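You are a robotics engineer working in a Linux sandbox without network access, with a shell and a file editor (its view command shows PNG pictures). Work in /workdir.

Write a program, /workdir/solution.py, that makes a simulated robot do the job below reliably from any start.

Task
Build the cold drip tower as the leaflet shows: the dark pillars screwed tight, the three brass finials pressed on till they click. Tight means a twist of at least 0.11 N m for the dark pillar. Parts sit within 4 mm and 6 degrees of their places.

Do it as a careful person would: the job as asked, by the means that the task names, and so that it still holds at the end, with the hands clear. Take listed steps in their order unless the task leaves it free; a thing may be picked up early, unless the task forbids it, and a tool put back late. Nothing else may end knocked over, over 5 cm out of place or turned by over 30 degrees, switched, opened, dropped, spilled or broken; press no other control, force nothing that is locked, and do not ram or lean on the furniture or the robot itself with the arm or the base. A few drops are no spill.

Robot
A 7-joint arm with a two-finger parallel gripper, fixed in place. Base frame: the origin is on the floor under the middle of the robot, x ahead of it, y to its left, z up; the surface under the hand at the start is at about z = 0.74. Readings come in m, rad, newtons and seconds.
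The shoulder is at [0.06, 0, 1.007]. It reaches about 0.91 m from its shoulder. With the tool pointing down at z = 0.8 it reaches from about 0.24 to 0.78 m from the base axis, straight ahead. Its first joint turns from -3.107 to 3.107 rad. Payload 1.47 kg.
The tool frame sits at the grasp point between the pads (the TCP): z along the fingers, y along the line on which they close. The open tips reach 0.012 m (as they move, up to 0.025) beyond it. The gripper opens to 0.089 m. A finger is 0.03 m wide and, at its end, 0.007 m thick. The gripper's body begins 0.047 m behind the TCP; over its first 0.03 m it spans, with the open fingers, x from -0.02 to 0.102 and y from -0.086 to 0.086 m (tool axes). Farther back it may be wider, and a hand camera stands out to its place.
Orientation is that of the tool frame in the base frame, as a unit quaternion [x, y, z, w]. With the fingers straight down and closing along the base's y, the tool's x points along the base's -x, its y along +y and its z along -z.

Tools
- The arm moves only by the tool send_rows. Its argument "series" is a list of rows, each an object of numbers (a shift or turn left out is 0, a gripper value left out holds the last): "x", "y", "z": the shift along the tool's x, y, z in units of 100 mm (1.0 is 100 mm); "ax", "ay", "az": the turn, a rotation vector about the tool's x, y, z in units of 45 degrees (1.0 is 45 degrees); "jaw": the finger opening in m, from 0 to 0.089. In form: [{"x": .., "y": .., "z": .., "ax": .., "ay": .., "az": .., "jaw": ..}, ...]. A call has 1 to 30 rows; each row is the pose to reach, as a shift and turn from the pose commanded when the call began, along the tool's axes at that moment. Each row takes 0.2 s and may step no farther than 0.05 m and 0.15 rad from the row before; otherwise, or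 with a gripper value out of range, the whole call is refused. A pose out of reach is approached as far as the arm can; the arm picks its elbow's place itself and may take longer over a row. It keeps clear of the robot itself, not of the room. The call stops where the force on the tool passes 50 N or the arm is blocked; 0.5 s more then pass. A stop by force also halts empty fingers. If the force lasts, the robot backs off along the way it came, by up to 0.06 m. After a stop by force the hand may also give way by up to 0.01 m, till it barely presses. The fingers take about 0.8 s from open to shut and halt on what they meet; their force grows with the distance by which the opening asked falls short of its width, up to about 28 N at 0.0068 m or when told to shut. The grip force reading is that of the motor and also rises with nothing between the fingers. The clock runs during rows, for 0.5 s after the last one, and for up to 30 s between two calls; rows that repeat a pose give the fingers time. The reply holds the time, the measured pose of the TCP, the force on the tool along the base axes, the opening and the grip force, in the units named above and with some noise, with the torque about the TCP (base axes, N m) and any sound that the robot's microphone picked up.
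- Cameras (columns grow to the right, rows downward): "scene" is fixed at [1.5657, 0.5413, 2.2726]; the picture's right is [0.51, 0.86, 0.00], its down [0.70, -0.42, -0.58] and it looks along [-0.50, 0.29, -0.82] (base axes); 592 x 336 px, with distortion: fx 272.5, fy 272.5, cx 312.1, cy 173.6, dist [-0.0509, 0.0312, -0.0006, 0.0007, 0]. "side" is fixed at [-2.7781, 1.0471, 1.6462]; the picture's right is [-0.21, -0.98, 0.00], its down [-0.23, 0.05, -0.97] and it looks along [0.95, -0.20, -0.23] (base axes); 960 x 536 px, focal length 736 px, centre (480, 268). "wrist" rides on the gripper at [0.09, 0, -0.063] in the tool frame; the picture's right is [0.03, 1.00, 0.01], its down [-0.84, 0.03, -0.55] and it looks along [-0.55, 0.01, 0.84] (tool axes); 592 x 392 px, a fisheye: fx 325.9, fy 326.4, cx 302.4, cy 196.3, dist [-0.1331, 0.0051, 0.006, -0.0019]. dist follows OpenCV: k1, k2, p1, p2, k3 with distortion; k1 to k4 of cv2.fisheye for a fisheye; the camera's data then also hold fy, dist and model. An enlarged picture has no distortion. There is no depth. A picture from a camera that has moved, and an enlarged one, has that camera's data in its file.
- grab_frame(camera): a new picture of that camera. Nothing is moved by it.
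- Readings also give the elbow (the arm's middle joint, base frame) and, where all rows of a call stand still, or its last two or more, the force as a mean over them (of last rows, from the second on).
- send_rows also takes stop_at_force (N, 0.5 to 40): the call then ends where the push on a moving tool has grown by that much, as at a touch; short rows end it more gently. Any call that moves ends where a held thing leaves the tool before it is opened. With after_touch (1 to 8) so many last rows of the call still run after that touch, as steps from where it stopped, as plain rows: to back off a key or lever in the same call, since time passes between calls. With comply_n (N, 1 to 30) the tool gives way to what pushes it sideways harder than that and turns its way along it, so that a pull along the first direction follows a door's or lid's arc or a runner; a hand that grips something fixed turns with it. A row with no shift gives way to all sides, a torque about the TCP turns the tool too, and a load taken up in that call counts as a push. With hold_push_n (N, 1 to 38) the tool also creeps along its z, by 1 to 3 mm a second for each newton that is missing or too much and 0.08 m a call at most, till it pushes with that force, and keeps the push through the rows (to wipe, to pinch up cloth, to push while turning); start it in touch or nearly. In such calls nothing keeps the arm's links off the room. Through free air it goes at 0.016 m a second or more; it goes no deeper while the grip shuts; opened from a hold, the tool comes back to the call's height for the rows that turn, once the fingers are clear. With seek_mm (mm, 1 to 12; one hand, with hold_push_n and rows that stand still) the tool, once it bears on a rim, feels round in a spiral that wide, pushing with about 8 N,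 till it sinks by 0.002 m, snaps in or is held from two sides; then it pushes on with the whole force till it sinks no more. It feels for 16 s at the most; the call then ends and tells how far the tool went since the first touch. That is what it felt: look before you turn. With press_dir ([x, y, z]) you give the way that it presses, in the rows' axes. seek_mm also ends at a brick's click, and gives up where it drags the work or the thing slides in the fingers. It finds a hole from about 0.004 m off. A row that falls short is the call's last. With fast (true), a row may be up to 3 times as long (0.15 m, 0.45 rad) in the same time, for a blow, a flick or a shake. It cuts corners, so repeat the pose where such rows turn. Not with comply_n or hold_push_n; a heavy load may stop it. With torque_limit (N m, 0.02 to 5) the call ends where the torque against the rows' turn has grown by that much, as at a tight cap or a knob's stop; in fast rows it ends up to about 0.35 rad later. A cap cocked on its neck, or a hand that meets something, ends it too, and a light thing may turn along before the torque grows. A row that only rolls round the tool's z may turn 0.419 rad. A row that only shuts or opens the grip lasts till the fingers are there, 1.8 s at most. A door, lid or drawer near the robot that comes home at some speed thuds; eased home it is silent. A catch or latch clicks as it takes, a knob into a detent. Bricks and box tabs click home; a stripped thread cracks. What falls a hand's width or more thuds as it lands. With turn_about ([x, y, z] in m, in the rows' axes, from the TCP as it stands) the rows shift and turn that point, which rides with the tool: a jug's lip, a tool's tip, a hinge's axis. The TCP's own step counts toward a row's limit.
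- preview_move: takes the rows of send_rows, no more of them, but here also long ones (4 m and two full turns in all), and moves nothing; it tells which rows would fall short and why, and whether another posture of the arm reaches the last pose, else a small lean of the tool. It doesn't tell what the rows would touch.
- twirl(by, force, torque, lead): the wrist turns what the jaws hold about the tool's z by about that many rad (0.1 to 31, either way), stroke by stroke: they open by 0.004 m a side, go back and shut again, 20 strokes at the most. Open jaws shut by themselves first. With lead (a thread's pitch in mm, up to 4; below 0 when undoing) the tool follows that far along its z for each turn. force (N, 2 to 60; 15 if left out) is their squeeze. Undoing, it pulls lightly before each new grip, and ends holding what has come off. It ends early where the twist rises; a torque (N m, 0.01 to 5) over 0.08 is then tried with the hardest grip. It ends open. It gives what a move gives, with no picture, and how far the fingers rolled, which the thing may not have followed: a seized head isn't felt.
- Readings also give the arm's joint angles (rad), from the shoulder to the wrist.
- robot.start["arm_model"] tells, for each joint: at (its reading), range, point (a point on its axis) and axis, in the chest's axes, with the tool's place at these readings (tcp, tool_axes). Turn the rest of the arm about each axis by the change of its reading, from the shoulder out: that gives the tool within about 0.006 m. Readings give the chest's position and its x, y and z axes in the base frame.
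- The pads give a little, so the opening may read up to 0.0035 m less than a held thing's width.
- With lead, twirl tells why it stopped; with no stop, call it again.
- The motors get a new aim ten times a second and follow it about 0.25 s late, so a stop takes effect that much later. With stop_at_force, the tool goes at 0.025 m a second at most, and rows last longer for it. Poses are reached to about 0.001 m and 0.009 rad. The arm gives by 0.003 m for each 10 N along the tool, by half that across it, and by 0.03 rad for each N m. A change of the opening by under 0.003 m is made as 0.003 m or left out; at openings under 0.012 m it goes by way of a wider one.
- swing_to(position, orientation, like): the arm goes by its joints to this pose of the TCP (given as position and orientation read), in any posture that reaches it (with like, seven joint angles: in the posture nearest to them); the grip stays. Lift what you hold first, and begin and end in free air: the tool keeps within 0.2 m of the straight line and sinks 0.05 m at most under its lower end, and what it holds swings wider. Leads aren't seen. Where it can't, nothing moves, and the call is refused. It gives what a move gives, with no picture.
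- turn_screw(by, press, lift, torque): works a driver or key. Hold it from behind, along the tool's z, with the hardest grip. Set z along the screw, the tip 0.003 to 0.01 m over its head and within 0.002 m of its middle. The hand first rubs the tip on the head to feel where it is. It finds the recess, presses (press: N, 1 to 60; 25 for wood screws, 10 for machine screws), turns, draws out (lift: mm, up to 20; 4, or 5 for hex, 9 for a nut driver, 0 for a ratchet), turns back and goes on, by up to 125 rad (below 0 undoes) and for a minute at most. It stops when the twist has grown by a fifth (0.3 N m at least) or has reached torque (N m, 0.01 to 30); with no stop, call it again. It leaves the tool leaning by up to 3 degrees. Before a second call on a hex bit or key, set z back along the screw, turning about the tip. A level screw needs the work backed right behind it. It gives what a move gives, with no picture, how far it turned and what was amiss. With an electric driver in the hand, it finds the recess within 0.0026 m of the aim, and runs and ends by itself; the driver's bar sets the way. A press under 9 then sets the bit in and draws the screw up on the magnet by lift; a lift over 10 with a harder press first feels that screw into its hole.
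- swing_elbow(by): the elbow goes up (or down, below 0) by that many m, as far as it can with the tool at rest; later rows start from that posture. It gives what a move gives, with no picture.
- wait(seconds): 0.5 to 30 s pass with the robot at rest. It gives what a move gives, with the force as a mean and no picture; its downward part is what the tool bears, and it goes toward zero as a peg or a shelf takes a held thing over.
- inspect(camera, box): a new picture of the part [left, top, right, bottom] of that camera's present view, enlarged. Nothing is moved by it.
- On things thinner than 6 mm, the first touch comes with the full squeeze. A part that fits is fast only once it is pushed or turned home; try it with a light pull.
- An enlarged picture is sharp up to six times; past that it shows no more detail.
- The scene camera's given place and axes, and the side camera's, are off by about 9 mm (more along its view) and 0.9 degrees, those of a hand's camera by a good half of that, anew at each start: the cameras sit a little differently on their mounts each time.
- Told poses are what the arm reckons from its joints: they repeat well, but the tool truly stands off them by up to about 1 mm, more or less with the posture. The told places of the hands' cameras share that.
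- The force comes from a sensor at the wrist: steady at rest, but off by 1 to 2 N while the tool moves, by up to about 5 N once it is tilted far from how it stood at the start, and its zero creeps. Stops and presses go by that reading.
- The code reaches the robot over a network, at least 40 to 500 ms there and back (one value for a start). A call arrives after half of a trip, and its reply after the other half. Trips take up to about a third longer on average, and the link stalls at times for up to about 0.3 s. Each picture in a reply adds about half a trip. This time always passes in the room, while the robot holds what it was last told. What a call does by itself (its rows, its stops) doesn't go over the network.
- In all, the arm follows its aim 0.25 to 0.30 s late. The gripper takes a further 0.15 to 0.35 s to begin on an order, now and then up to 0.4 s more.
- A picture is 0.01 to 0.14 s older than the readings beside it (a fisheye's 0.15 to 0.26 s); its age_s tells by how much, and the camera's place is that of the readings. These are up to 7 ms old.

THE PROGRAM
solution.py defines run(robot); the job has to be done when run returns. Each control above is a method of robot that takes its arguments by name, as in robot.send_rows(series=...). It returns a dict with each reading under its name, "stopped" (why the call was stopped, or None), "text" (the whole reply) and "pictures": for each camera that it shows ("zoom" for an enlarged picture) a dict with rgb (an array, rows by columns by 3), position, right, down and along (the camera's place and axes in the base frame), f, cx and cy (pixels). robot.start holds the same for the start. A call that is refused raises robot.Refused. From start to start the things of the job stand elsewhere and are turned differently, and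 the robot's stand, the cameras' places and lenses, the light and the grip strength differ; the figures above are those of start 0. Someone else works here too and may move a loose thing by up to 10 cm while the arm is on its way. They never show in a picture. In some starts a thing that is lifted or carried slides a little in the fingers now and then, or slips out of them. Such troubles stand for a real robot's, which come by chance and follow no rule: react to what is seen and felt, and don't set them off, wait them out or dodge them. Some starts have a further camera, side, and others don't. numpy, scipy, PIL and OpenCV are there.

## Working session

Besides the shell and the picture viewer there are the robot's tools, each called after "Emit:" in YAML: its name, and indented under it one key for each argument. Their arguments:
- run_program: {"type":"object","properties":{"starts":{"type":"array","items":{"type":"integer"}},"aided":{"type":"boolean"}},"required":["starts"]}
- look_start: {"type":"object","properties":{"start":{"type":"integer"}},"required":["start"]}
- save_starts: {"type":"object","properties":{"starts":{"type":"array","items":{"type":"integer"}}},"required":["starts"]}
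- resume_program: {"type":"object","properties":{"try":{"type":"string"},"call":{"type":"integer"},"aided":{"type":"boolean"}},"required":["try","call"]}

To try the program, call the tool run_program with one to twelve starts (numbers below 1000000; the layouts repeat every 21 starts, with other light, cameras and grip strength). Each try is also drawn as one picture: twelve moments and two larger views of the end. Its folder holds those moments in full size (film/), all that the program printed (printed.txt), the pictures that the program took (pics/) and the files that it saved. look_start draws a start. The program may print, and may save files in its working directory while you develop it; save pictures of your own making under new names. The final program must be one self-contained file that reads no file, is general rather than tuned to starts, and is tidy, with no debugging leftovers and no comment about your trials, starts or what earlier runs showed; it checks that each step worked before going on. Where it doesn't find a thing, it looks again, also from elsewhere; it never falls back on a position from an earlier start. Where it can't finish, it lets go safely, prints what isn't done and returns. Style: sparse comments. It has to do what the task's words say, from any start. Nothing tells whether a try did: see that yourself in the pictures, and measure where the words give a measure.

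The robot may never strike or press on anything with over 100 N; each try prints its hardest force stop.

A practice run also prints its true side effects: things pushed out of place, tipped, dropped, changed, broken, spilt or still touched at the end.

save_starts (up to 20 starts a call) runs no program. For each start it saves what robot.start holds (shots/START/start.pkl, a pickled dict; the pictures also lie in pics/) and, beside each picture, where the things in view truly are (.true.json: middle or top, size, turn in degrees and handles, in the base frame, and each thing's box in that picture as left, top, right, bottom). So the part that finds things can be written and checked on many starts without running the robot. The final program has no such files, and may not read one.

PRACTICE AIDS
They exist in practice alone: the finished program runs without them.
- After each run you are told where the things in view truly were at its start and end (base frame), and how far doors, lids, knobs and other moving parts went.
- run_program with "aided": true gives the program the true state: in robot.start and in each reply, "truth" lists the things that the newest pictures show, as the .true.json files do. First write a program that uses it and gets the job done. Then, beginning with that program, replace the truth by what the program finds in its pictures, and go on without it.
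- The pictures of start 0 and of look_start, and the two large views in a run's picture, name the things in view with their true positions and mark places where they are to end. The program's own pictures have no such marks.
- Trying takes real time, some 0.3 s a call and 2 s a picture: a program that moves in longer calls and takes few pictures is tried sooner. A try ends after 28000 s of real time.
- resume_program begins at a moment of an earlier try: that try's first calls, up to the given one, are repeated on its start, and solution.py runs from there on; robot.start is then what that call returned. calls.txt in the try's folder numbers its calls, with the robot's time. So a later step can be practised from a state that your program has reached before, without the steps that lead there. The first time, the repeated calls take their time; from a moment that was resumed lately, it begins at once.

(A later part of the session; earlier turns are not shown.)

```bash
cd /workdir && cat src/50_eye.py
```

```text
# ---------------------------------------------------------------- finding things

class Eye:
    def __init__(self, hand):
        self.hand, self.robot, self.room, self.arm = hand, hand.robot, hand.room, hand.arm
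        self.mount = np.zeros(6)
        self.neutral = 0.0         # the warmth of the table's colour
        self.stations = []         # poses over the table, each with what was first seen from there
        self.rejected = []         # guesses that proved wrong
        picture, (origin, axes) = self.robot.start["pictures"]["wrist"], hand.pose
        on_tool = {name: np.array(picture[name]) @ axes for name in ("right", "down", "along")}
        self.lens = View({**picture, **on_tool, "position": (picture["position"] - origin) @ axes}, self.mount)

    def view(self, picture):
        view, finger = View(picture, self.mount), finger_balls(self.hand.opening)
        for side in (-1, 1):
            view.hide(self.hand.pose[0] + (finger_corners(self.hand.opening) * [1, side, 1]) @ self.hand.pose[1].T)
            for ball in carried(finger[-3:] * [1, side, 1, 1], self.hand.pose):
                view.hide(ball[:3] + ball[3] * spokes(12, unit(view.origin - ball[:3])))
        return view

    def frame(self):
        self.hand.rest()
        return self.view(self.robot.grab_frame(camera="wrist")["pictures"]["wrist"])

    def zoom(self, parts, margin=0.02):
        balls = np.vstack([part.seen_from(self.hand.pose).balls() for part in parts])
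        balls = balls[self.lens.facing(balls[:, :3])]
        if not len(balls):
            return self.frame()
        pixels = self.lens.project(balls[:, :3])
        spread = ((balls[:, 3] + margin) / self.lens.pixel_size(balls[:, :3]))[:, None]
        rows, columns = self.lens.clear.shape
        limits = np.array([[0.15 * columns, 0], [0.85 * columns, rows]])
        low, high = np.clip([(pixels - spread).min(0), (pixels + spread).max(0)], *limits)
        middle = np.clip((low + high) / 2, limits[0] + 60, limits[1] - 60)
        box = np.r_[np.minimum(low, middle - 60), np.maximum(high, middle + 60)]
        self.hand.rest()
        return self.view(self.robot.inspect(camera="wrist", box=box.tolist())["pictures"]["zoom"])

    def viewpoint(self, point, distance, roll=0.0, lean=0.0, aside=0.0):
        axes = tool_axes(self.arm.azimuth(point) + roll, lean)
        return point - axes @ (self.lens.origin + self.lens.axes @ unit(np.array([aside, -0.2, 1])) * distance), axes

    def go(self, pose):
        """Tries to bring the open hand to this viewpoint."""
        with contextlib.suppress(Trouble):
            if self.hand.fits(pose, OPEN):
                self.hand.travel(pose, OPEN)
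                return True
        return False

    def look_at(self, point):
        return any(self.go(self.viewpoint(point, far, 0, lean)) for far in (0.3, 0.36, 0.44) for lean in (0, 0.3, 0.6))

    def sweep(self, azimuths, radius, height):
        """Frames of the table at this distance from the shoulder, taken from above."""
        pitch = angle_between(self.lens.axes[:, 2], UP) + 0.05 + np.arctan2(min(radius - 0.52, 0), height)
        if abs(self.arm.azimuth(self.hand.pose[0]) - azimuths[-1]) < abs(azimuths[-1] - azimuths[0]) / 2:
            azimuths = azimuths[::-1]
        views = []
        for azimuth in azimuths:
            axes = tool_axes(azimuth, pitch)
            camera = self.arm.place(azimuth, max(radius, 0.52), self.room.table + height)
            if self.go((camera - axes @ self.lens.origin, axes)):
                views.append(self.frame())
                self.stations.append((self.hand.aim, views[-1]))
        return views

    def survey(self):
        """Finds the base, sets the camera right by it, and takes stock of the kit."""
        room = self.room
        room.fixtures, room.loose, self.stations = [post(room.table * UP, 0.3, 2)], [], []
        for azimuths in (np.arange(-70, 111, 20), np.arange(-160, 161, 16)):
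            views = self.sweep(np.radians(azimuths), 0.52, 0.48)
            base = self.find_base(views)
            if base:
                break
        else:
            raise Trouble("the base is not to be seen")
        room.fixtures = [post(room.table * UP, 0.19, 2)] + leaflet_cylinders(views, stereo_points(views), room.table)
        sights = self.sight_inserts(base, [(0.42, 0, 0.4, 0), (0.36, 0, 0.2, 0.35), (0.36, 0, 0.2, -0.35),
                                           (0.35, 1.5, 0.5, 0), (0.36, 2.1, 0, 0), (0.35, -1.5, 0.5, 0)])
        base = self.calibrate(base, sights)
        views += self.sweep(self.arm.azimuth(base.foot) + np.radians(np.arange(-45, 66, 22)), 0.6, 0.45)
        self.take_stock(views)
        points = stereo_points(views)
        room.fixtures = leaflet_cylinders(views, points, room.table)
        room.fixtures += self.clutter(points)
        sights += self.sight_inserts(base, [(0.24, -2.1, 0, 0), (0.22, -1, 0.2, 0), (0.21, 0, 0, 0),
                                            (0.22, 1, 0.2, 0), (0.24, 2.1, 0, 0)])
        self.calibrate(base, sights)
        room.homes = [copy.copy(part) for part in room.loose]

    def find_base(self, views):
        self.neutral = np.percentile([view.warmth[150:300, 200:400] for view in views], 25)
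        shifts = disc(0.8, 5 * MM)
        guesses = [Part(BASE, size * MM, at_height(self.arm.shoulder, self.room.table)) for size in (0.91, 0.97, 1.03, 1.09)]
        found = search(guesses, views, shifts[norm(shifts) > 0.25], 8 * MM, self.neutral)
        return found[0] if found and found[0].score > 0.4 else None

    def sight_inserts(self, base, viewpoints):
        """Views of the base, each with the arm's joints and the pixels of the three inserts."""
        sights = []
        for viewpoint in viewpoints:
            if not self.go(self.viewpoint(base.top, *viewpoint)):
                continue
            views = [self.zoom([base], 0.012)]
            guesses = [Part(BASE, base.size * scale, base.foot) for scale in np.arange(0.92, 1.09, 0.02)]
            seen = search(guesses, views, disc(0.026, 2 * MM), 3 * MM)[0]
            seen = refine(seen, views, [5 * MM, 5 * MM, 0.01, 0.01, 0.01, 0], 3 * MM)
            seen = refine(spin_to_holes(seen, views), views, [3 * MM, 3 * MM, 5 * MM, 0.01, 0.01, 0.03])
            if seen.score > 0.6:
                inserts = [refine(Part(INSERT, seen.size, place, seen.axes), views, [MM, MM, 0, 0, 0, 0], MM).foot
                           for place in seen.pillar_places(28)]
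                sights.append((views[0], self.hand.joints, views[0].project(np.array(inserts)), seen))
        return sights

    def calibrate(self, base, sights):
        """Solves for the camera's mount, the base's place and the kit's scale, allowing for joint errors."""
        if len(sights) < 3:
            raise Trouble("the base is not seen well enough")

        def misses(state):
            inserts, errors = state[6:9] + state[9] * heading(state[10] + THIRDS), []
            for view, joints, pixels, _ in sights:
                view.remount(state[:6])
                (told, _, told_axes), (true, _, true_axes) = self.arm.forward(joints), self.arm.forward(joints + state[11:])
                skew = true_axes @ told_axes.T
                view.origin, view.axes = true[-1] + skew @ (view.origin - told[-1]), skew @ view.axes
                error = min((np.roll(pixels, k, 0) - view.project(inserts) for k in range(3)), key=np.linalg.norm)
                errors.append(error * view.pixel_size(state[6:9]))
            return np.r_[np.ravel(errors) / (0.15 * MM), state[:6] / 0.008, state[11:] / 0.0012]

        spin = bearing(sights[0][3].axes[:, 0])
        state = np.r_[self.mount, base.at(28), PITCH_RADIUS * base.size, spin, np.zeros(7)]
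        state = least_squares(misses, state, x_scale=0.01).x
        if np.std(misses(state)) > 4:
            raise Trouble("the views of the base do not agree")
        size = state[9] / PITCH_RADIUS
        base = Part(BASE, size, state[6:9] - 28 * size * UP, turn(state[10] * UP))
        for part in self.room.loose:
            part.size, part.foot = size, part.foot + (base.foot[2] - self.room.table) * UP
        self.mount, self.room.table, self.room.tower = state[:6], base.foot[2], [base]
        for view in [self.lens] + [view for _, view in self.stations]:
            view.remount(self.mount)
        return base

    def clutter(self, points):
        """Posts for whatever stands on the table besides the parts."""
        room, known = self.room, self.room.cylinders()
        points = np.array([point for point in points
                           if point[2] < room.table + 0.3 and clearance(np.r_[point, 0], known) > 0.035])
        posts = [post(at_height(point, room.table), point[2] - room.table + 0.01, 0.015)
                 for point in points if (norm(points - point) < 0.025).sum() > 3]
        for part in room.loose:
            if part.kind in (DARK, PALE, CUP) and not part.lying:
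                posts.append(post(at_height(part.foot, room.table), 20 * part.size, 0.045))
            if part.kind is CUP and not part.lying:
                posts.append(post(at_height(part.foot, room.table), 57 * part.size, 27 * part.size))
        return posts

    def resting_ways(self, kind, height, lying):
        """The part as it may rest this high over the table, with its middle over the origin."""
        size = self.room.tower[0].size
        part = Part(kind, size, (self.room.table + height * size) * UP)
        axes = np.sin(kind.on_side) * spokes(16) + np.cos(kind.on_side) * UP
        return [part.pointed(part.at(kind.radius - 0.4), axis) for axis in axes] if lying else [part]

    def places(self, middle, radius, step=3 * MM):
        places = at_height(middle, 0) + disc(radius, step)
        reach = self.arm.reach(places)
        aside = wrap(self.arm.azimuth(places) - self.arm.azimuth(self.room.tower[0].foot))
        return places[(reach > 0.17) & (reach < 0.92) & (np.abs(aside) < 1.45)]

    def take_stock(self, views):
        room = self.room
        for kind in KIT:
            board = [part.foot for part in room.loose if part.kind is DARK and kind in (CUP, PALE)]
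            places = self.places(np.median(board, 0), 0.22) if board else self.places(room.tower[0].foot, 0.72)
            found = self.candidates(self.resting_ways(kind, kind.rest, kind is FINIAL), views, places, kind.count + 4)
            found = [part for part in found if part.score > (0.2 if board else 0.3)]
            if kind is FINIAL and len(found) > kind.count:
                found = sorted(found[:5], key=lambda part: not (self.look_at(part.middle) and self.confirm(part)))
            room.loose += found[:kind.count]

    def candidates(self, guesses, views, places, count):
        """The likeliest parts at these places that are none of the known ones, the best first."""
        kind, found = guesses[0].kind, []
        places = places[self.unoccupied(guesses[0], places)]
        if kind is FINIAL:
            views = [view.silhouettes(at_height(view.origin, self.room.table), self.neutral) for view in views]
        for part in search(guesses, views, places, 4 * MM, self.neutral, count):
            part = refine(part, nearest(views, part.middle), self.slack(part), 3 * MM)
            tint = tint_scores(part[None], views, self.neutral)[0]
            part.score = edge_scores(part[None], views, 2 * MM)[0] * min(1, tint / 0.7)
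            if kind in (DARK, PALE) and (shade(part, nearest(views, part.middle)) < -0.3) != (kind is DARK):
                part.score *= 0.7
            found.append(part)
        return sorted(found, key=lambda part: -part.score)

    def strays(self, lost, views, places):
        """Poses that the part may have where the views show most new edges."""
        room, base, found, total = self.room, self.room.tower[0], [], 0
        spots = places[norm((places - base.foot)[:, :2]) > base.radius] + (room.table + 0.7 * lost.radius) * UP
        for view in views:
            edges = view.edge_field(1)
            blur = 0.35 * lost.kind.height * lost.size / view.pixel_size(at_height(view.origin, room.table))
            edges = cv2.GaussianBlur(np.dstack([norm(edges[..., :2]), view.clear]), (0, 0), blur)
            total += lookup(edges, view.project(spots[None]))[0] * (unit(spots - view.origin) @ view.axes[:, 2:] > 0.7)
        novelty = total[:, 0] / (total[:, 1] + 0.5) / (0.3 + norm((spots - lost.middle)[:, :2]))
        novelty *= 0.7 ** self.rejections(lost.kind, spots)
        for _ in range(6):
            spot = spots[novelty.argmax()]
            novelty[norm(spots - spot) < 0.03 + 0.4 * lost.kind.height * lost.size] = 0
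            found += hunt(lost, nearest(views, spot), at_height(spot, room.table), 0.04, 1)
        return found

    def seek(self, lost):
        """Looks for a part that is not where it was, first about that place and then all over the table."""
        room, kind, views, changes = self.room, lost.kind, [], []
        stations = sorted((station for station in self.stations if self.hand.fits(station[0], OPEN)),
                          key=lambda station: norm((station[1].origin - lost.middle)[:2]))
        for batch, radius in ((stations[:5], 0.25), (stations[5:], 1.2)):
            for pose, earlier in sorted(batch, key=lambda station: self.arm.azimuth(station[0][0])):
                if self.go(pose):
                    views.append(self.frame().without(room.tower[1:]))
                    changes.append(views[-1].since(earlier, room.table).without(room.tower * (room.plate.kind is SHELF), 6 * MM))
            if not views:
                continue
            guesses = self.strays(lost, changes, self.places(lost.middle, radius, 0.01))
            for way in {(kind.rest, False), (0, kind is FINIAL)}:
                guesses += self.candidates(self.resting_ways(kind, *way), views, self.places(lost.middle, radius), 4)
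            for guess in guesses:
                guess.score *= (not self.is_other(guess, lost)) * 0.7 ** self.rejections(kind, guess.middle)
            guesses = [guess for guess in sorted(guesses, key=lambda guess: -guess.score)[:4] if guess.score > 0.25]
            if norm((lost.middle - room.plate.foot)[:2]) < 0.15:
                guesses += [lost.resting(spot, UP) for spot in room.plate.top + 0.05 * spokes(3)]
            tried = []
            for guess in guesses:
                if all(norm(guess.middle - other.middle) > 0.015 for other in tried):
                    if seen := self.examine(guess):
                        return room.loose.insert(0, seen)
                    tried.append(guess)
            self.rejected += tried

    def find(self, kind):
        """A loose part of this kind; when none is known, the table is searched from more and more places."""
        base = self.room.tower[0]
        for radius, height in ((0.42, 0.58), (0.66, 0.42), (None, None)):
            if part := next((part for part in self.room.loose if part.kind is kind), None):
                return part
            if radius:
                self.sweep(self.arm.azimuth(base.foot) + np.radians(np.arange(-60, 81, 20)), radius, height)
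                self.seek(Part(kind, base.size, base.foot))
        raise Stuck(f"no {kind.name} is to be seen")

    def rejections(self, kind, spots):
        return sum(norm(other.middle - spots) < 0.01 + other.radius for other in self.rejected if other.kind is kind)

    def unoccupied(self, part, shifts):
        """For each shift, whether the part would be clear of the known parts there."""
        free = np.ones(len(shifts), bool)
        for other in self.room.loose + self.room.tower:
            near = np.flatnonzero(norm(part.middle + shifts - other.middle) < 0.2)
            balls = np.c_[part.middle + shifts[near], np.full(len(near), 0.65 * part.radius)]
            free[near] &= gaps(balls, other.cylinders()) > 0
        return free

    def is_other(self, seen, part):
        """Whether what was taken for the part is another one that is known, or lies inside one."""
        room, core = self.room, np.r_[seen.middle, 0.5 * min(seen.radius, norm(seen.top - seen.middle))]
        nested = not seen.lying and norm((seen.middle - room.plate.foot)[:2]) < 0.01
        solids = room.tower[:1] if nested else [other for other in room.tower if other.radius > 0.015]
        return (any(clearance(np.r_[seen.middle, 2 * MM], other.cylinders()) < 0 for other in room.loose if other is not part)
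                or any(clearance(core, other.cylinders()) < 0 for other in solids)
                or any(norm(other.middle - seen.middle) < 0.012 for other in room.tower))

    @staticmethod
    def slack(part):
        """How far a loose part may be off its resting way."""
        if part.kind is SHELF:
            return [5 * MM, 5 * MM, 5 * MM, 0.1, 0.1, 0.03]
        return [4 * MM, 4 * MM, 0.1 * MM, 0.002, 0.002, 0.2 * part.lying]

    def confirm(self, part):
        """Looks closely at a loose part below the hand; gives it as it is seen, or None."""
        views, guesses, fits = [self.zoom([part], 0.025)], [part], []
        if part.kind is FINIAL:
            views = [views[0].silhouettes(part.middle, np.percentile(views[0].warmth, 30))]
            guesses = [part.nudged(np.r_[0, 0, 0, angle * UP]) for angle in np.arange(24) * np.pi / 12]
        for guess in [part] + search(guesses, views, disc(0.022, MM), 1.5 * MM):
            if part.kind is SHELF:
                guess = spin_to_holes(refine(guess, views, self.slack(part), 6 * MM), views)
            fits.append(refine(guess, views, self.slack(part)))
        seen = max(fits, key=lambda fit: fit.score)
        sure = seen.score > (0.8 if part.kind is FINIAL else 0.6)
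        return seen if sure and not self.is_other(seen, part) else None

    def examine(self, part):
        """Looks at a part from all round; gives it as it lies, any way up, or None."""
        room, views, fits = self.room, [], []
        for roll in (-2.3, -0.8, 0.8, 2.3):
            poses = (self.viewpoint(part.middle, far, roll, lean) for far in (0.27, 0.34, 0.42) for lean in (-0.1, 0.2, 0.5, -0.4))
            if any(map(self.go, poses)):
                view = self.zoom([part], 0.03 + 0.3 * part.kind.height * part.size)
                views.append(view.without([other for other in room.tower if other.top[2] > part.middle[2] + 0.03
                                           and norm(other.top - view.origin) < norm(part.middle - view.origin)]))
        if len(views) < 2:
            return None
        shapes = [view.silhouettes(part.middle, np.percentile(view.warmth, 30)) for view in views if part.kind is FINIAL]
        for sights in filter(None, (views, shapes)):
            guesses = hunt(part, sights, at_height(part.middle, max(part.bottom - 0.012, room.table)), 0.04, 2)
            for guess in guesses[:1]:
                guesses += hunt(part, sights, at_height(guess.middle, max(guess.bottom, room.table) - 3 * MM), 0.014, 2)
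            for guess in guesses:
                seen = refine(spin_to_holes(guess, sights) if part.kind is SHELF else guess, sights, [3 * MM] * 3 + [0.1] * 3)
                if seen.bottom > room.table - 0.2 * seen.radius - 3 * MM and not self.is_other(seen, part):
                    fits.append(seen.placed(seen.foot, score=(guess.score + seen.score) / 2))
        seen = max(fits, key=lambda fit: fit.score - 0.01 * fit.tilt, default=None)
        if not seen or seen.score < (0.5 if part.kind in GLASS else 0.78 if part.kind is FINIAL else 0.65):
            return None
        if part.kind is FINIAL and abs(seen.tilt - FINIAL.on_side) < 0.3 and seen.bottom < room.table + 3 * MM:
            seen = seen.nudged(np.r_[0, 0, 0, (FINIAL.on_side - seen.tilt) * unit(np.cross(UP, seen.axis))])
        known = [seen] + [other for other in room.loose + room.tower if other is not part]
        self.map_racks(seen, [view.without(known) for view in views])
        return seen

    def map_racks(self, part, views):
        """Notes the spots beside the part that have the colour of wood in every view."""
        room, spots = self.room, at_height(part.middle, self.room.table + 11 * MM) + disc(0.07, 5 * MM)
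        spots = spots[gaps(np.c_[spots, np.full(len(spots), 3 * MM)], np.vstack(room.fixtures + [part.cylinders()])) > 0]
        if len(spots):
            warmth, clear = np.array([lookup(np.dstack([view.warmth, view.clear]), view.project(spots[None]))[0] for view in views]).T
            wood = ((warmth > self.neutral + 0.3) | (clear < 1)).all(1) & ((clear == 1).sum(1) > 1)
            room.racks = [post(at_height(spot, room.table), 15 * part.size, 3 * MM) for spot in spots[wood]]

    def measure(self, part, tilt=0.0005):
        """Looks closely at a part of the tower; gives it as it is seen about its place, or None."""
        covers = [other for other in self.room.tower if other.foot[2] > part.foot[2] + 5 * MM and other.top[2] > part.top[2]]
        views = [self.zoom([part], 0.01).without(covers + self.hand.load)]
        slack = [3 * MM, 3 * MM] + ([MM, tilt, tilt, 0.05] if part.kind.holes else [0, tilt, tilt, 0])
        guesses = [part] + search([part], views, disc(0.012, MM), 1.5 * MM)
        fits = [refine(guess, views, slack) for guess in guesses]
        seen = fits[1] if fits[1].score > fits[0].score + 0.1 else fits[0]
        seen.foot[2] = part.foot[2]
        return seen if seen.score > 0.5 and views[0].origin[2] > part.top[2] + 0.02 else None

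    def track(self):
        """Sets the whole tower right by its topmost plate; tells whether that is seen."""
        if seen := self.measure(self.room.plate):
            self.room.move_tower(seen)
        return bool(seen)

    def check_tower(self):
        """Looks down at the tower, which may have been shifted or turned."""
        plate = self.room.plate
        if not self.look_at(plate.top):
            raise Trouble("the tower cannot be looked at")
        views = [self.frame().without(self.hand.load)]
        seen = search([plate], views, disc(0.14, 2 * MM), 3 * MM)[0]
        seen = refine(seen, views, [3 * MM, 3 * MM, 0, 0, 0, 0], 3 * MM)
        if seen.score > 0.45:
            views.append(self.zoom([seen]).without(self.hand.load))
            standing = [part for part in self.room.tower if part.middle[2] > plate.top[2]]
            marks = [next((part for part in standing if norm((part.foot - place)[:2]) < 0.01),
                          Part(STUD if plate.kind is SHELF else INSERT, plate.size, place))
                     for place in plate.pillar_places(plate.kind.holes[0][1])]
            angles = np.radians(np.arange(-60, 60, 0.5))
            turns = turn(angles[:, None] * UP)
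            fits = sum(edge_scores(mark.placed(seen.foot + turns @ (mark.foot - plate.foot)), views, 2 * MM) for mark in marks)
            self.room.move_tower(seen.placed(seen.foot, turns[fits.argmax()] @ plate.axes))
        self.track()

    def measure_held(self):
        """Sees how the part sits in the fingers, where it may have slid or swung."""
        hand = self.hand
        part, axes = hand.held.carried(hand.pose), hand.pose[1]
        views = [self.zoom([part], 0.012)]
        slack = [MM, 0.5 * MM, MM, 0.004, 0.02, 0.03 * (part.kind is SHELF)]
        seen = refine(part, views, slack, frame=axes)
        if seen.score < 0.75:
            pivot = hand.pose[0] + (fingertip(hand.opening) - 8 * MM) * axes[:, 2]
            swings = [turn(angle * axes[:, 1]) for angle in np.arange(-0.3, 0.31, 0.03)]
            swung = [part.placed(pivot + swing @ (part.foot - pivot), swing @ part.axes) for swing in swings]
            slides = [MM * (down * -UP + across * np.cross(UP, axes[:, 1])) for down in range(-4, 56) for across in range(-2, 3)]
            other = refine(search(swung, views, np.array(slides), 1.5 * MM)[0], views, slack, frame=axes)
            seen = other if other.score > max(seen.score + 0.12, 0.62) else seen
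        if seen.score > 0.45:
            hand.held = seen.seen_from(hand.pose)
```

```bash
cd /workdir && cat src/10_geometry.py src/15_parts.py
```

```text
"""Builds the cold drip tower, guided by the wrist camera and the force sensor."""
import contextlib
import copy
import functools
import heapq
import itertools
from dataclasses import dataclass, field

import cv2
import numpy as np
from scipy import ndimage
from scipy.optimize import least_squares
from scipy.sparse.csgraph import dijkstra
from scipy.spatial.distance import cdist
from scipy.spatial.transform import Rotation

MM = 0.001
EX, EY, UP = np.eye(3)


class Trouble(Exception):
    """A step did not work out, but may on another try."""


class Stuck(Exception):
    """The job cannot be finished."""


# ---------------------------------------------------------------- geometry

def norm(v):
    return np.linalg.norm(v, axis=-1)


def unit(v):
    return v / norm(v)[..., None]


def wrap(angle, period=2 * np.pi):
    return (angle + period / 2) % period - period / 2


def heading(angle):
    return np.stack([np.cos(angle), np.sin(angle), np.zeros_like(angle)], -1)


def bearing(v):
    return np.arctan2(v[..., 1], v[..., 0])


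def at_height(p, z):
    return np.array([p[0], p[1], z])


def turn(vector):
    return Rotation.from_rotvec(vector).as_matrix()


def turn_of(matrix):
    return Rotation.from_matrix(matrix).as_rotvec()


def angle_between(a, b):
    return np.arctan2(norm(np.cross(a, b)), a @ b)


def turn_onto(a, b):
    axis = np.cross(a, b)
    return turn(axis / (norm(axis) + 1e-12) * angle_between(a, b))


def tool_axes(azimuth, lean=0.0):
    """Fingers down and leaning towards azimuth, the side on which the camera sits."""
    out = heading(azimuth)
    z = np.sin(lean) * out - np.cos(lean) * UP
    x = np.cos(lean) * out + np.sin(lean) * UP
    return np.stack([x, np.cross(z, x), z], 1)


def spokes(count, normal=UP):
    return heading(np.arange(count) * 2 * np.pi / count) @ turn_onto(UP, normal).T


def shifted(pose, shift):
    return pose[0] + shift, pose[1]


def between(start, goal, step):
    """Poses along the straight way, the goal last."""
    spin = turn_of(goal[1] @ start[1].T)
    count = int(max(norm(goal[0] - start[0]) / step, norm(spin) / 0.12)) + 1
    return [(start[0] + k * (goal[0] - start[0]), turn(k * spin) @ start[1]) for k in np.arange(1, count + 1) / count]


def carried(balls, pose):
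    return np.c_[pose[0] + balls[:, :3] @ pose[1].T, balls[:, 3]]


def post(foot, height, radius):
    """An upright cylinder in the form (foot, axis, length, radius)."""
    return np.r_[foot, UP, height, radius]


def gaps(balls, cylinders):
    """For each ball (x, y, z, radius), its gap to the nearest of the cylinders."""
    centres, feet, axes = balls[:, :3], cylinders[:, :3], cylinders[:, 3:6]
    along = centres @ axes.T - (feet * axes).sum(1)
    beside = np.sqrt(np.maximum(cdist(centres, feet, "sqeuclidean") - along ** 2, 0)) - cylinders[:, 7]
    beyond = np.maximum(-along, along - cylinders[:, 6])
    distances = np.hypot(np.maximum(beside, 0), np.maximum(beyond, 0)) + np.minimum(np.maximum(beside, beyond), 0)
    return distances.min(1) - balls[:, 3]


def clearance(balls, cylinders):
    return gaps(np.atleast_2d(balls), cylinders).min()


def disc(radius, step):
    ticks = np.arange(-int(radius / step), int(radius / step) + 1) * step
    points = np.stack(np.meshgrid(ticks, ticks, [0.0]), -1).reshape(-1, 3)
    return points[norm(points) <= radius]


# ---------------------------------------------------------------- the kit
# Measures are millimetres of a kit with its pillars 66 mm from the middle; the scale is measured.

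PITCH_RADIUS = 66
THIRDS = np.arange(3) * 2 * np.pi / 3


@dataclass(eq=False)
class Kind:
    """A part that is round about its axis; heights count from its lowest point."""
    name: str
    stack: list                                  # cylinders (radius, top), from the bottom up
    rings: list                                  # edges (radius, height, degrees seen to each side)
    flanks: list = field(default_factory=list)   # outlines of cylinders (radius, bottom, top)
    domes: list = field(default_factory=list)    # outlines of balls (radius, height, from and to degrees)
    holes: list = field(default_factory=list)    # edges (radius, height) of the three pillar holes
    tints: list = field(default_factory=list)    # (radius, height, whether the colour there is warm)
    count: int = 1
    rest: float = 0                              # its height over the table in the kit
    on_side: float = np.pi / 2                   # its tilt when it lies on its side
    holds: list = field(default_factory=list)    # where to grip it (width, height, lowest height for the fingers)
    entry: float = 0                             # how far it slides into its seat
    proud: float = 0                             # how much of that is left to screwing or pressing

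    @property
    def height(self):
        return self.stack[-1][1]

    @property
    def radius(self):
        return max(radius for radius, _ in self.stack)


BASE = Kind("tower base", [(89, 28), (42, 35)], [(87.4, 28, 180), (41.7, 35, 180), (37.1, 35, 180)],
            holes=[(4.2, 28), (7.15, 28)], tints=[(20, 28, True), (80, 28, True)])
TOWER = Kind("tower", [(92, 320)], [])
INSERT = Kind("insert", [(7.15, 0)], [(4.2, 0, 180), (7.15, 0, 180)])
STUD = Kind("stud", [(4, 11)], [(4.3, 0, 90), (3.5, 11, 180)], [(3.9, 2, 9)])
DARK = Kind("dark pillar", [(4, 10), (10.5, 118), (4, 141)], [(10.4, 11, 80), (10.3, 118, 150), (3.1, 141, 180)],
            [(10.4, 14, 116), (3.9, 122, 138)], tints=[(0, 60, True), (0, 85, True), (0, 110, True)],
            count=3, rest=10, holds=[(21, 104, 80), (21, 70, 45), (21, 35, 14)], entry=10, proud=5)
PALE = Kind("pale pillar", [(10.5, 130), (4, 150)], [(10.5, 2, 80), (10.4, 130, 150), (3.9, 149.2, 180)],
            [(10.5, 4, 128), (3.9, 134, 148)], tints=[(0, 70, True), (0, 100, True), (0, 125, True)],
            count=3, rest=20, holds=[(21, 116, 90), (21, 75, 50), (21, 35, 10)], entry=13)
CARAFE = Kind("glass carafe", [(36, 50), (31, 62), (25, 70), (22.4, 92)],
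              [(22.4, 70, 180), (22.4, 85.8, 180), (36, 4.5, 80)], [(36.1, 5, 40), (22.4, 73, 83)],
              tints=[(22.4, 78, True), (22, 10, False)], holds=[(44.8, 84, 73), (72, 25, 8)], entry=7)
SHELF = Kind("round shelf", [(82, 10)], [(81.4, 9.7, 180), (21.2, 10, 180)], holes=[(4.8, 10)],
             tints=[(35, 10, True), (74, 10, True)], count=2, rest=15, holds=[(67, 7, 1.5)], entry=23)
TUBE = Kind("glass tube", [(19.5, 12), (28, 85)], [(28.2, 66, 180), (28.2, 76.2, 180)], [(28.1, 15, 84)],
            tints=[(28.3, 71, False), (0, 40, False), (0, 64, False)], holds=[(56, 72, 50), (56, 36, 16)], entry=12)
BASKET = Kind("coffee basket", [(24, 60), (28, 70)], [(27.9, 69.7, 180), (23.8, 70, 180), (23.8, 0, 80)],
              [(24, 4, 45)], tints=[(8, 66, True), (36, 70, False)],
              on_side=1.5, holds=[(56, 67, 60.5), (48, 28, 8)], entry=60)
CUP = Kind("brass drip cup", [(3, 7), (6, 23), (20, 32), (25, 49)],
           [(25.1, 49, 180), (21.4, 49, 180), (25.1, 32, 180), (20.1, 24.5, 180)], [(25.3, 34, 48), (20.1, 25, 31), (6, 8, 20)],
           tints=[(12, 45, True), (23, 49, True)], rest=24, on_side=1.0, holds=[(50, 43, 35)], entry=12)
GLOBE = Kind("glass globe", [(19.8, 12), (28, 19), (37, 29), (44.5, 68), (39, 77), (33, 85), (27.4, 103)],
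             [(27.3, 86, 180), (27.3, 99, 180)], [(27.3, 88, 97), (19.6, 3, 12)], [(44.4, 50, 60, 180)],
             tints=[(27.4, 92, False), (20, 50, False)], holds=[(54.4, 96, 86), (39.6, 5, -30)], entry=12)
COVER = Kind("globe cover", [(23, 8), (29, 13), (10, 33)], [(23, 0, 180), (28.9, 13, 180), (9.6, 31.4, 180)],
             [(9.7, 23, 31)], tints=[(21, 13, True), (39, 13, False)],
             on_side=2.3, holds=[(19.5, 27, 15.5), (58, 11, 3)], entry=8)
FINIAL = Kind("brass finial", [(8.5, 11), (9.3, 24)], [(8.2, 0, 70)], [(8.45, 1, 10)], [(9.35, 15.4, 0, 110)],
              tints=[(0, 5, True), (0, 17, True)], count=3, on_side=1.5, holds=[(19, 15.4, 5)], entry=10, proud=3)
KIT = [SHELF, BASKET, COVER, GLOBE, CARAFE, TUBE, DARK, CUP, PALE, FINIAL]
GLASS = [CARAFE, TUBE, GLOBE]
BAND_SHOWN = 0.6                                 # the share of a band round a glass that shows its colour


@dataclass(eq=False)
class Part:
    """A part in its place; or, with arrays of feet and axes, a crowd of places that it may have."""
    kind: Kind
    size: float                # metres for each millimetre of its kind
    foot: np.ndarray
    axes: np.ndarray = field(default_factory=lambda: np.eye(3))
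    score: float = 0.0

    def __getitem__(self, index):
        return self.placed(self.foot[index], self.axes[index] if self.axes.ndim == 3 else self.axes)

    @property
    def axis(self):
        return self.axes[..., 2]

    @property
    def middle(self):
        return self.at(self.kind.height / 2)

    @property
    def top(self):
        return self.at(self.kind.height)

    @property
    def radius(self):
        return self.kind.radius * self.size

    @property
    def entry(self):
        return self.kind.entry * self.size

    @property
    def tilt(self):
        return angle_between(self.axis, UP)

    @property
    def lying(self):
        return np.sin(self.tilt) > 0.3

    @property
    def bottom(self):
        """The height of its lowest point."""
        heights = [0] + [top for _, top in self.kind.stack]
        return np.min([self.at(height)[..., 2] - radius * self.size * np.sin(self.tilt)
                       for k, (radius, _) in enumerate(self.kind.stack) for height in heights[k:k + 2]], 0)

    def at(self, height):
        return self.foot + height * self.size * self.axis

    def pillar_places(self, height):
        return self.at(height) + PITCH_RADIUS * self.size * heading(THIRDS) @ self.axes.T

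    def cylinders(self):
        bottoms = [0] + [top for _, top in self.kind.stack]
        return np.array([np.r_[self.at(bottom), self.axis, (top - bottom) * self.size, radius * self.size]
                         for bottom, (radius, top) in zip(bottoms, self.kind.stack)])

    def balls(self):
        balls = []
        for cylinder in self.cylinders():
            length, radius = cylinder[6:]
            thick = radius if radius < 12 * MM else min(8 * MM, length / 2)
            ring = (radius - thick) * spokes(int((radius - thick) / (3 * MM)) + 1, self.axis)
            for height in np.linspace(thick, length - thick, int(length / (18 * MM)) + 1):
                balls += [np.r_[point, thick] for point in cylinder[:3] + height * self.axis + ring]
        return np.array(balls)

    def placed(self, foot, axes=None, score=0.0):
        return Part(self.kind, self.size, foot, self.axes if axes is None else axes, score)

    def pointed(self, middle, axis):
        side = unit(np.cross(axis, [0.6, 0.8, 0.01]))
        return self.placed(middle - self.kind.height / 2 * self.size * axis, np.stack([side, np.cross(axis, side), axis], -1))

    def resting(self, spot, axis):
        """Along this axis, with its middle over the spot and its lowest point level with it."""
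        part = self.pointed(spot, axis)
        return part.placed(part.foot + (spot[..., 2] - part.bottom)[..., None] * UP)

    def nudged(self, change):
        """Shifted and turned about its middle."""
        spin = turn(change[3:])
        return self.placed(self.middle + change[:3] + spin @ (self.foot - self.middle), spin @ self.axes)

    def carried(self, pose):
        """From the tool frame into the base frame."""
        return self.placed(pose[0] + pose[1] @ self.foot, pose[1] @ self.axes)

    def seen_from(self, pose):
        """From the base frame into the tool frame."""
        return self.placed((self.foot - pose[0]) @ pose[1], pose[1].T @ self.axes, self.score)

    def update(self, seen):
        self.foot, self.axes, self.score = seen.foot, seen.axes, seen.score
```

```bash
cd /workdir && cat src/20_view.py
```

```text
# ---------------------------------------------------------------- pictures

class View:
    """A wrist picture with its camera, corrected by the error (shift, turn) of its mount."""

    def __init__(self, picture, mount):
        self.picture = picture
        self.tones = np.log(np.asarray(picture["rgb"], np.float32) + 25)
        self.warmth = self.tones[..., 0] - self.tones[..., 2]
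        self.focal = np.array([picture["f"], picture.get("fy", picture["f"])])
        self.middle = np.array([picture["cx"], picture["cy"]]) - 0.5
        self.fisheye = list(picture["dist"]) if picture.get("model") == "fisheye" else None
        self.clear = np.ones(self.tones.shape[:2], np.float32)
        self.fresh = 1.0
        self.remount(mount)

    def remount(self, mount):
        told = np.stack([self.picture[name] for name in ("right", "down", "along")], 1)
        self.origin = self.picture["position"] + told @ mount[:3]
        self.axes = told @ turn(mount[3:])

    def project(self, points):
        local = (points - self.origin) @ self.axes
        if self.fisheye is None:
            flat = local[..., :2] / np.maximum(local[..., 2:], 1e-4)
        else:
            off = np.hypot(local[..., 0], local[..., 1]) + 1e-12
            angle = np.arctan2(off, local[..., 2])
            bent = angle * np.polyval(np.r_[self.fisheye[::-1], 1], angle ** 2)
            flat = local[..., :2] * (np.where(angle < 0.93, bent, 9) / off)[..., None]
        return flat * self.focal + self.middle

    def rays(self, pixels):
        flat = cv2.fisheye.undistortPoints(((pixels - self.middle) / self.focal)[None], np.eye(3), np.array(self.fisheye))
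        return unit(np.c_[flat[0], np.ones(len(pixels))] @ self.axes.T)

    def facing(self, points, least=0.7):
        return np.flatnonzero(unit(points - self.origin) @ self.axes[:, 2] > least)

    def pixel_size(self, point):
        return norm(point - self.origin) / self.focal[0]

    def hide(self, points):
        """Marks what lies behind the hull of these points as not to be seen."""
        pixels = self.project(points[self.facing(points, 0.6 if self.fisheye else 0.3)])
        if len(pixels) > 2:
            cv2.fillConvexPoly(self.clear, cv2.convexHull(np.round(pixels).astype(np.int32)), 0)

    def without(self, parts, margin=1.5 * MM):
        """The same view with these parts blotted out."""
        view = copy.copy(self)
        view.clear = self.clear.copy()
        for cylinder in (cylinder for part in parts for cylinder in part.cylinders()):
            rim = cylinder[:3] + (cylinder[7] + margin) * spokes(24, cylinder[3:6])
            view.hide(np.vstack([rim, rim + cylinder[6] * cylinder[3:6]]))
        return view

    def since(self, earlier, level):
        """The same view, in which edges count only where it differs from an earlier one from the same place."""
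        rays = self.rays(np.indices(self.clear.shape)[::-1].reshape(2, -1).T.copy())
        points = self.origin + rays * ((level - self.origin[2]) / np.minimum(rays[:, 2:], -0.1))
        before = lookup(earlier.tones, earlier.project(points).reshape(*self.clear.shape, 2))
        now, before = (cv2.GaussianBlur(tones, (0, 0), 1) for tones in (self.tones, before))
        now -= np.median(now - before, (0, 1))
        change = norm(now - np.clip(now, cv2.erode(before, None), cv2.dilate(before, None)))
        view = copy.copy(self)
        view.fresh = cv2.dilate(np.clip(cv2.blur(change, (3, 3)) / 0.04 - 0.7, 0, 1), None, iterations=3)
        return view

    def edge_field(self, blur):
        """Direction of the edges as a doubled angle, about 1 long at any clear edge."""
        smooth = cv2.GaussianBlur(self.tones, (0, 0), blur)
        across, down = (cv2.Sobel(smooth, cv2.CV_32F, *order, scale=blur / 8) for order in ((1, 0), (0, 1)))
        xx, yy, xy = (across ** 2).sum(2), (down ** 2).sum(2), (across * down).sum(2)
        weight = self.clear * self.fresh / (xx + yy + 0.04 ** 2)
        return np.dstack([(xx - yy) * weight, 2 * xy * weight, self.clear])

    def silhouettes(self, point, neutral):
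        """The same view with nothing in it but the shapes of brass things, free of reflections."""
        width = int(2 * MM / self.pixel_size(point)) * 2 + 1
        glare = (self.picture["rgb"][..., 0] > 248).astype(np.float32)
        glare *= cv2.blur(glare, (12 * width, 12 * width)) < 0.3
        brass = np.clip(cv2.GaussianBlur(self.warmth + 0.8 * glare, (0, 0), 0.7) - neutral, 0.25, 0.8)
        brass = cv2.morphologyEx(brass, cv2.MORPH_CLOSE, cv2.getStructuringElement(cv2.MORPH_ELLIPSE, (width, width)))
        view = copy.copy(self)
        view.tones, view.warmth = np.dstack([brass] * 3), brass + neutral - 0.25
        return view


def lookup(image, pixels):
    return cv2.remap(image, pixels.astype(np.float32), None, cv2.INTER_LINEAR)


def nearest(views, point):
    return sorted(views, key=lambda view: norm(view.origin - point))[:4]


def arc(radius, first, last, spacing):
    count = int(np.sqrt(radius * 20) * np.radians(last - first) / spacing) + 1
    angles = np.radians(first + (last - first) * (np.arange(count) + 0.5) / count)
    return [(np.cos(angle), side * np.sin(angle)) for angle in angles for side in (-1, 1)]


@functools.cache
def edge_points(kind, spacing, holes):
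    """Places and directions of the edges: to the front, sideways, along the axis, across the ray, along x and y."""
    circles = [(*ring, 0, 0) for ring in kind.rings]
    circles += [(*hole, 180, x, y) for hole in kind.holes if holes for x, y, _ in PITCH_RADIUS * heading(THIRDS)]
    rows = [[(radius * cos, radius * sin, height, 0, x, y), (-sin, cos, 0, 0, 0, 0)]
            for radius, height, seen, x, y in circles for cos, sin in arc(radius, 0, seen, spacing)]
    rows += [[(0, radius * sin, height, radius * cos, 0, 0), (0, cos, 0, -sin, 0, 0)]
             for radius, height, first, last in kind.domes for cos, sin in arc(radius, first, last, spacing)]
    rows += [[(0, side * radius, height, 0, 0, 0), (0, 0, 1, 0, 0, 0)] for radius, bottom, top in kind.flanks
             for height in np.linspace(bottom, top, int((top - bottom) / spacing) + 2) for side in (-1, 1)]
    return np.moveaxis(np.array(rows), 1, 0)


@functools.cache
def unhidden(kind, spacing, holes):
    """Which edge points the part leaves in sight, when seen at every tenth degree from its axis."""
    points, angles = edge_points(kind, spacing, holes)[0][:, :3], np.radians(np.arange(5, 190, 10))
    rays = np.stack([np.sin(angles) * np.sign(np.cos(angles)), 0 * angles, np.cos(angles)], 1)
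    probes = points[:, None] + np.arange(2, 90, 2)[:, None] * rays[:, None, None]
    radii, tops = np.array([(0, 0.7)] + kind.stack + [(0, np.inf)]).T
    inside = norm(probes[..., :2]) < radii[np.searchsorted(tops - 0.5, probes[..., 2])] - 1.2
    return ~inside.any(2) | (kind in GLASS + [FINIAL])


def outline(part, view, spacing, holes=True):
    """For each place of the part: pixels along its edges, their normals, and their shares of its length."""
    places, directions = edge_points(part.kind, spacing, holes)
    ray = unit(view.origin - np.atleast_2d(part.middle))
    side, upward = unit(np.cross(part.axis, ray) + 1e-9), np.clip((ray * part.axis).sum(1), -1, 1)
    front = np.cross(side, part.axis) * np.where(upward < 0, -1, 1)[:, None]
    frames = np.stack(np.broadcast_arrays(front, side, part.axis, np.cross(ray, side), part.axes[..., 0], part.axes[..., 1]), 1)
    points, directions = part.foot[..., None, :] + part.size * places @ frames, directions @ frames
    pixels = view.project(points)
    along = unit(view.project(points + 1e-4 * directions) - pixels + 1e-12)
    lengths = np.sqrt(1.001 - (directions * unit(points - view.origin)).sum(2) ** 2)
    lengths *= 1e-6 + unhidden(part.kind, spacing, holes)[np.degrees(np.arccos(upward)).astype(int) // 10]
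    return pixels, along[..., ::-1] * [1, -1], lengths / lengths.sum(1, keepdims=True)


def edge_scores(crowd, views, step):
    """How well the outline lies on edges, from 0 to 1, for each place of a part."""
    total, seen = np.zeros((2, len(crowd.foot)))
    for view in views:
        near = view.facing(crowd.middle)
        if not len(near):
            continue
        edges = view.edge_field(max(0.8, 0.4 * step / np.median(view.pixel_size(crowd.foot[near]))))
        for batch in np.array_split(near, len(near) // 1000 + 1):
            pixels, normals, shares = outline(crowd[batch], view, 4 if crowd.kind is FINIAL else 9, False)
            found, (nx, ny) = lookup(edges, pixels), np.moveaxis(normals, 2, 0)
            total[batch] += (shares * (found[..., 0] * (nx * nx - ny * ny) + found[..., 1] * 2 * nx * ny)).sum(1)
            seen[batch] += (shares * found[..., 2]).sum(1)
    return total / np.maximum(seen, np.clip(0.8 * seen.max(initial=0), min(0.3 * len(views), 1), 1.5))


def tint_scores(crowd, views, neutral):
    """How well the colours are met, from 0 to 1, for each place of a part."""
    total, seen = np.zeros((2, len(crowd.kind.tints), len(crowd.foot)))
    for view in views:
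        warmth = np.dstack([view.warmth, view.clear])
        near = view.facing(crowd.middle)
        for batch in np.array_split(near, len(near) // 20000 + 1) if len(near) else []:
            for index, (radius, height, tint) in enumerate(crowd.kind.tints):
                ring = crowd.size * (height * crowd.axis + radius * spokes(8 if radius else 1, crowd.axis))
                found = lookup(warmth, view.project(crowd.foot[batch, None] + ring))
                excess = found[..., 0] - neutral
                met = np.clip(excess / 0.15 - 0.6 if tint else 2 - excess / 0.17, 0, 1)
                total[index, batch] += (met * found[..., 1]).mean(1) / (BAND_SHOWN if tint and crowd.kind in GLASS else 1)
                seen[index, batch] += found[..., 1].mean(1)
    return ((total + 0.02) / (seen + 0.05)).min(0)


def edge_offsets(view, pixels, normals, reach):
    """Distance in pixels along each normal to the likeliest edge, and that edge's weight."""
    reach = max(reach, 1.5)
    step = max(0.5, reach / 12)
    offsets = np.arange(-np.ceil(reach / step) - 3, np.ceil(reach / step) + 4) * step
    line = pixels[:, None] + offsets[:, None] * normals[:, None]
    along = normals[:, None, ::-1] * [1, -1]
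    tones = sum(np.exp(0.5 * lookup(view.tones, line + k * along)) for k in (-2, -1, 0, 1, 2))
    slope = norm(ndimage.gaussian_filter1d(tones, max(1, 1 / step), 1, order=1)) / step
    slope /= tones.mean((1, 2))[:, None]
    before, here, after = slope[:, 2:-4], slope[:, 3:-3], slope[:, 4:-2]
    strength = here / (here + 0.02)
    merit = strength * (here >= before) * (here > after) * np.exp(-(offsets[3:-3] / reach) ** 2)
    best = np.arange(len(pixels)), merit.argmax(1)
    fine = 0.5 * (after - before)[best] / np.maximum((2 * here - before - after)[best], 1e-9)
    clear = lookup(view.clear, line[:, 3:-3]).min(1) > 0.9
    weight = np.clip(here[best] / 0.012 - 0.4, 0, 1) * (merit[best] > 0) * clear
    return offsets[3:-3][best[1]] + np.clip(fine, -1, 1) * step, weight, clear


def refine(part, views, slack, reach=2 * MM, frame=np.eye(3)):
    """Fits the outline to the edges; slack is the doubt about its shift and turn along frame's axes."""
    basis = np.kron(np.eye(2), frame) * slack
    state, fitted = np.zeros(6), part
    for width in np.geomspace(reach, 0.6 * MM, 6):
        slopes, misses, weights, met, seen = [], [], [], 0, 0
        for view in views:
            (pixels,), (normals,), (shares,) = outline(fitted, view, 2)
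            pixel = view.pixel_size(fitted.middle)
            miss, weight, clear = edge_offsets(view, pixels, normals, width / pixel)
            moved = [outline(part.nudged(basis @ (state + step)), view, 2)[0][0] for step in 1e-3 * np.eye(6)]
            slopes.append(((np.array(moved) - pixels) * normals).sum(2).T * 1e3 * pixel)
            misses.append(miss * pixel)
            weights.append(weight * shares / shares.max() / (0.5 * MM + pixel) ** 2)
            met += shares @ (weight * (np.abs(miss) * pixel < 0.4 * MM + 0.5 * pixel))
            seen += shares @ clear
        slope, miss, weight = np.vstack(slopes), np.concatenate(misses), np.concatenate(weights)
        change = np.zeros(6)
        for spread in (1, 0.5, 0.3, 0.3):
            trust = weight / (1 + ((miss - slope @ change) / (spread * width)) ** 2)
            change = np.linalg.solve((slope.T * trust) @ slope + np.eye(6), (slope.T * trust) @ miss - state)
        state += change
        fitted = part.nudged(basis @ state)
        fitted.score = met / max(seen, 0.3)
    return fitted


def search(guesses, views, shifts, step, neutral=None, count=1):
    """The best distinct places of a part among the guesses, each tried at all the shifts."""
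    found = []
    for guess in guesses:
        feet = guess.foot + shifts
        tint = np.ones(len(feet)) if neutral is None else tint_scores(guess.placed(feet), views, neutral)
        feet, tint = feet[tint > 0.41], tint[tint > 0.41]
        scores = edge_scores(guess.placed(feet), views, step) * np.minimum(1, tint / 0.7)
        for _ in range(count if len(feet) else 0):
            best = scores.argmax()
            found.append(guess.placed(feet[best], score=scores[best]))
            scores[norm(feet - feet[best]) < 1.6 * guess.kind.radius * guess.size] = -1
    distinct = []
    for part in sorted(found, key=lambda part: -part.score):
        if all(norm(part.middle - other.middle) > 1.6 * part.kind.radius * part.size for other in distinct):
            distinct.append(part)
    return distinct[:count]


def hunt(part, views, spot, spread, count):
    """The likeliest distinct poses of a part that rests any way up about this spot, or a little higher."""
    chance, half = np.random.default_rng(0), part.kind.height / 2 * part.size
    coarse, lever = min(8 * MM, 0.45 * half + 0.1 * part.radius), max(half, part.radius)
    axes = unit(chance.normal(size=(30000, 3)) * [1, 1, 0.5]) + chance.choice([0, 0, 0, 0, 0, 2, 9, -9], (30000, 1)) * UP
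    spots = spot + spread * (chance.choice(disc(1, 0.02), len(axes)) + (chance.random((len(axes), 1)) ** 2 - 0.1) * UP)
    crowd = part.resting(spots, unit(np.abs(axes) * UP + axes + 2 * UP if part.kind is SHELF else axes))
    scores, found = edge_scores(crowd, views, coarse), []
    while len(found) < count and scores.max() > 0:
        first = crowd[scores.argmax()]
        alike = np.flatnonzero((norm(crowd.middle - first.middle) < lever) & (crowd.axis @ first.axis > 0) & (scores > 0))
        leaders, scores[alike] = crowd[alike[np.argsort(-scores[alike])[:100]]], 0
        for step in np.geomspace(coarse, 1.5 * MM, 8):
            noise = chance.normal(size=(3, len(leaders.foot), 2000 // len(leaders.foot), 3))
            noise[:2] *= np.linspace(0, 0.8 * step, noise.shape[2])[:, None]
            middles = leaders.middle[:, None] + 0.7 * noise[0] + 0.6 * noise[2, ..., :1] * noise[1]
            young = part.pointed(middles.reshape(-1, 3), unit(leaders.axis[:, None] + noise[1] / lever).reshape(-1, 3))
            merits = edge_scores(young, views, step).reshape(noise.shape[1:3])
            kept = np.argsort(-merits.max(1))[:len(merits) * 2 // 3 + 1]
            leaders = young[kept * merits.shape[1] + merits[kept].argmax(1)]
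        found.append(part.placed(leaders.foot[0], leaders.axes[0], merits.max()))
    return sorted(found, key=lambda pose: -pose.score)


def spin_to_holes(part, views):
    """The base or a shelf, turned about its axis so that its holes lie on the dark spots."""
    angles = np.radians(np.arange(360))
    rings = np.array([PITCH_RADIUS + off for off in (-1.5, 1.5, -8, 8)])[:, None, None] * heading(angles)
    points = part.at(part.kind.holes[0][1]) + part.size * rings @ part.axes.T
    darkness = np.zeros(360)
    for view in views:
        pixels = view.project(points)
        red = lookup(view.tones, pixels)[..., 0]
        darkness += (red[2:].min(0) - red[:2].mean(0)) * (lookup(view.clear, pixels).min(0) > 0.9)
    darkness = ndimage.gaussian_filter1d(darkness.reshape(3, 120).sum(0), 2, mode="wrap")
    return part.placed(part.foot, part.axes @ turn(angles[darkness.argmax()] * UP))


def shade(pillar, views):
    """How much lighter a standing pillar is than the board round its foot."""
    points = np.stack([np.linspace(pillar.at(60), pillar.at(110), 12), pillar.at(5) + 19 * MM * spokes(12)])
    reds = [lookup(view.tones, view.project(points))[..., 0] for view in views]
    return np.median([np.median(body) - np.percentile(board, 70) for body, board in reds])


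def stereo_points(views):
    """Points of the room that two successive views have in common."""
    sift, features, points = cv2.SIFT_create(contrastThreshold=0.015), [], []
    for view in views:
        spots, looks = sift.detectAndCompute(view.picture["rgb"], view.clear.astype(np.uint8))
        if len(spots) > 2:
            features.append((view.origin, view.rays(np.array([spot.pt for spot in spots]) - 0.25), looks))
    for (here, rays, looks), (there, next_rays, next_looks) in zip(features, features[1:]):
        meeting = np.abs(unit(np.cross(rays, there - here)) @ next_rays.T) < 0.007
        for pair in cv2.BFMatcher().knnMatch(looks, next_looks, 2, mask=meeting.astype(np.uint8)):
            if len(pair) == 2 and pair[0].distance < min(0.6 * pair[1].distance, 250):
                ray, other = rays[pair[0].queryIdx], next_rays[pair[0].trainIdx]
                points.append(here + np.linalg.lstsq(np.c_[ray, -other], there - here, rcond=None)[0][0] * ray)
    return np.reshape(points, (-1, 3))


def paper_edge(views, line, outward):
    """How far beyond this line on the leaflet its light paper ends."""
    offsets, fall, seen = np.arange(-40, 60) * MM, 0, 5
    for view in views:
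        strip = lookup(np.dstack([view.tones[..., 0], view.clear]), view.project(line[:, None] + offsets[:, None] * outward))
        inner, outer = strip[:, :-6], strip[:, 6:]
        clear = inner[..., 1] * outer[..., 1] > 0.99
        fall, seen = fall + ((inner - outer)[..., 0] * clear).sum(0), seen + clear.sum(0)
    return offsets[6:][np.argmax(fall / seen)] if max(fall / seen) > 0.12 else 0.03


def leaflet_cylinders(views, points, table):
    """The leaflet, which is the largest sloping plane among the points, as a pile of level cylinders."""
    points = points[(points[:, 2] > table + 0.02) & (points[:, 2] < table + 0.35) & (norm(points[:, :2]) < 1.2)]
    sheet, chance = [], np.random.default_rng(0)
    for _ in range(2000 if len(points) > 40 else 0):
        a, b, c = chance.choice(points, 3, replace=False)
        normal = unit(np.cross(b - a, c - a) + 1e-12)
        near = points[(np.abs((points - a) @ normal) < 5 * MM) & (norm(points - (a + b + c) / 3) < 0.3)]
        if len(near) > len(sheet) and 0.2 < abs(normal[2]) < 0.85:
            sheet = near
    if len(sheet) < 40:
        return []
    middle = sheet.mean(0)
    normal = np.linalg.svd(sheet - middle, full_matrices=False)[2][2]
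    across = unit(np.cross(UP, normal))
    slope = np.cross(normal, across)
    line = middle + np.outer(table - middle[2] + np.arange(0.004, 0.3, 0.012), slope / slope[2])
    left, right = np.percentile((sheet - middle) @ across, [1, 99])
    left -= paper_edge(views, line + left * across, -across)
    right += paper_edge(views, line + right * across, across)
    return [np.r_[point + left * across, across, right - left, 8 * MM] for point in line]
```

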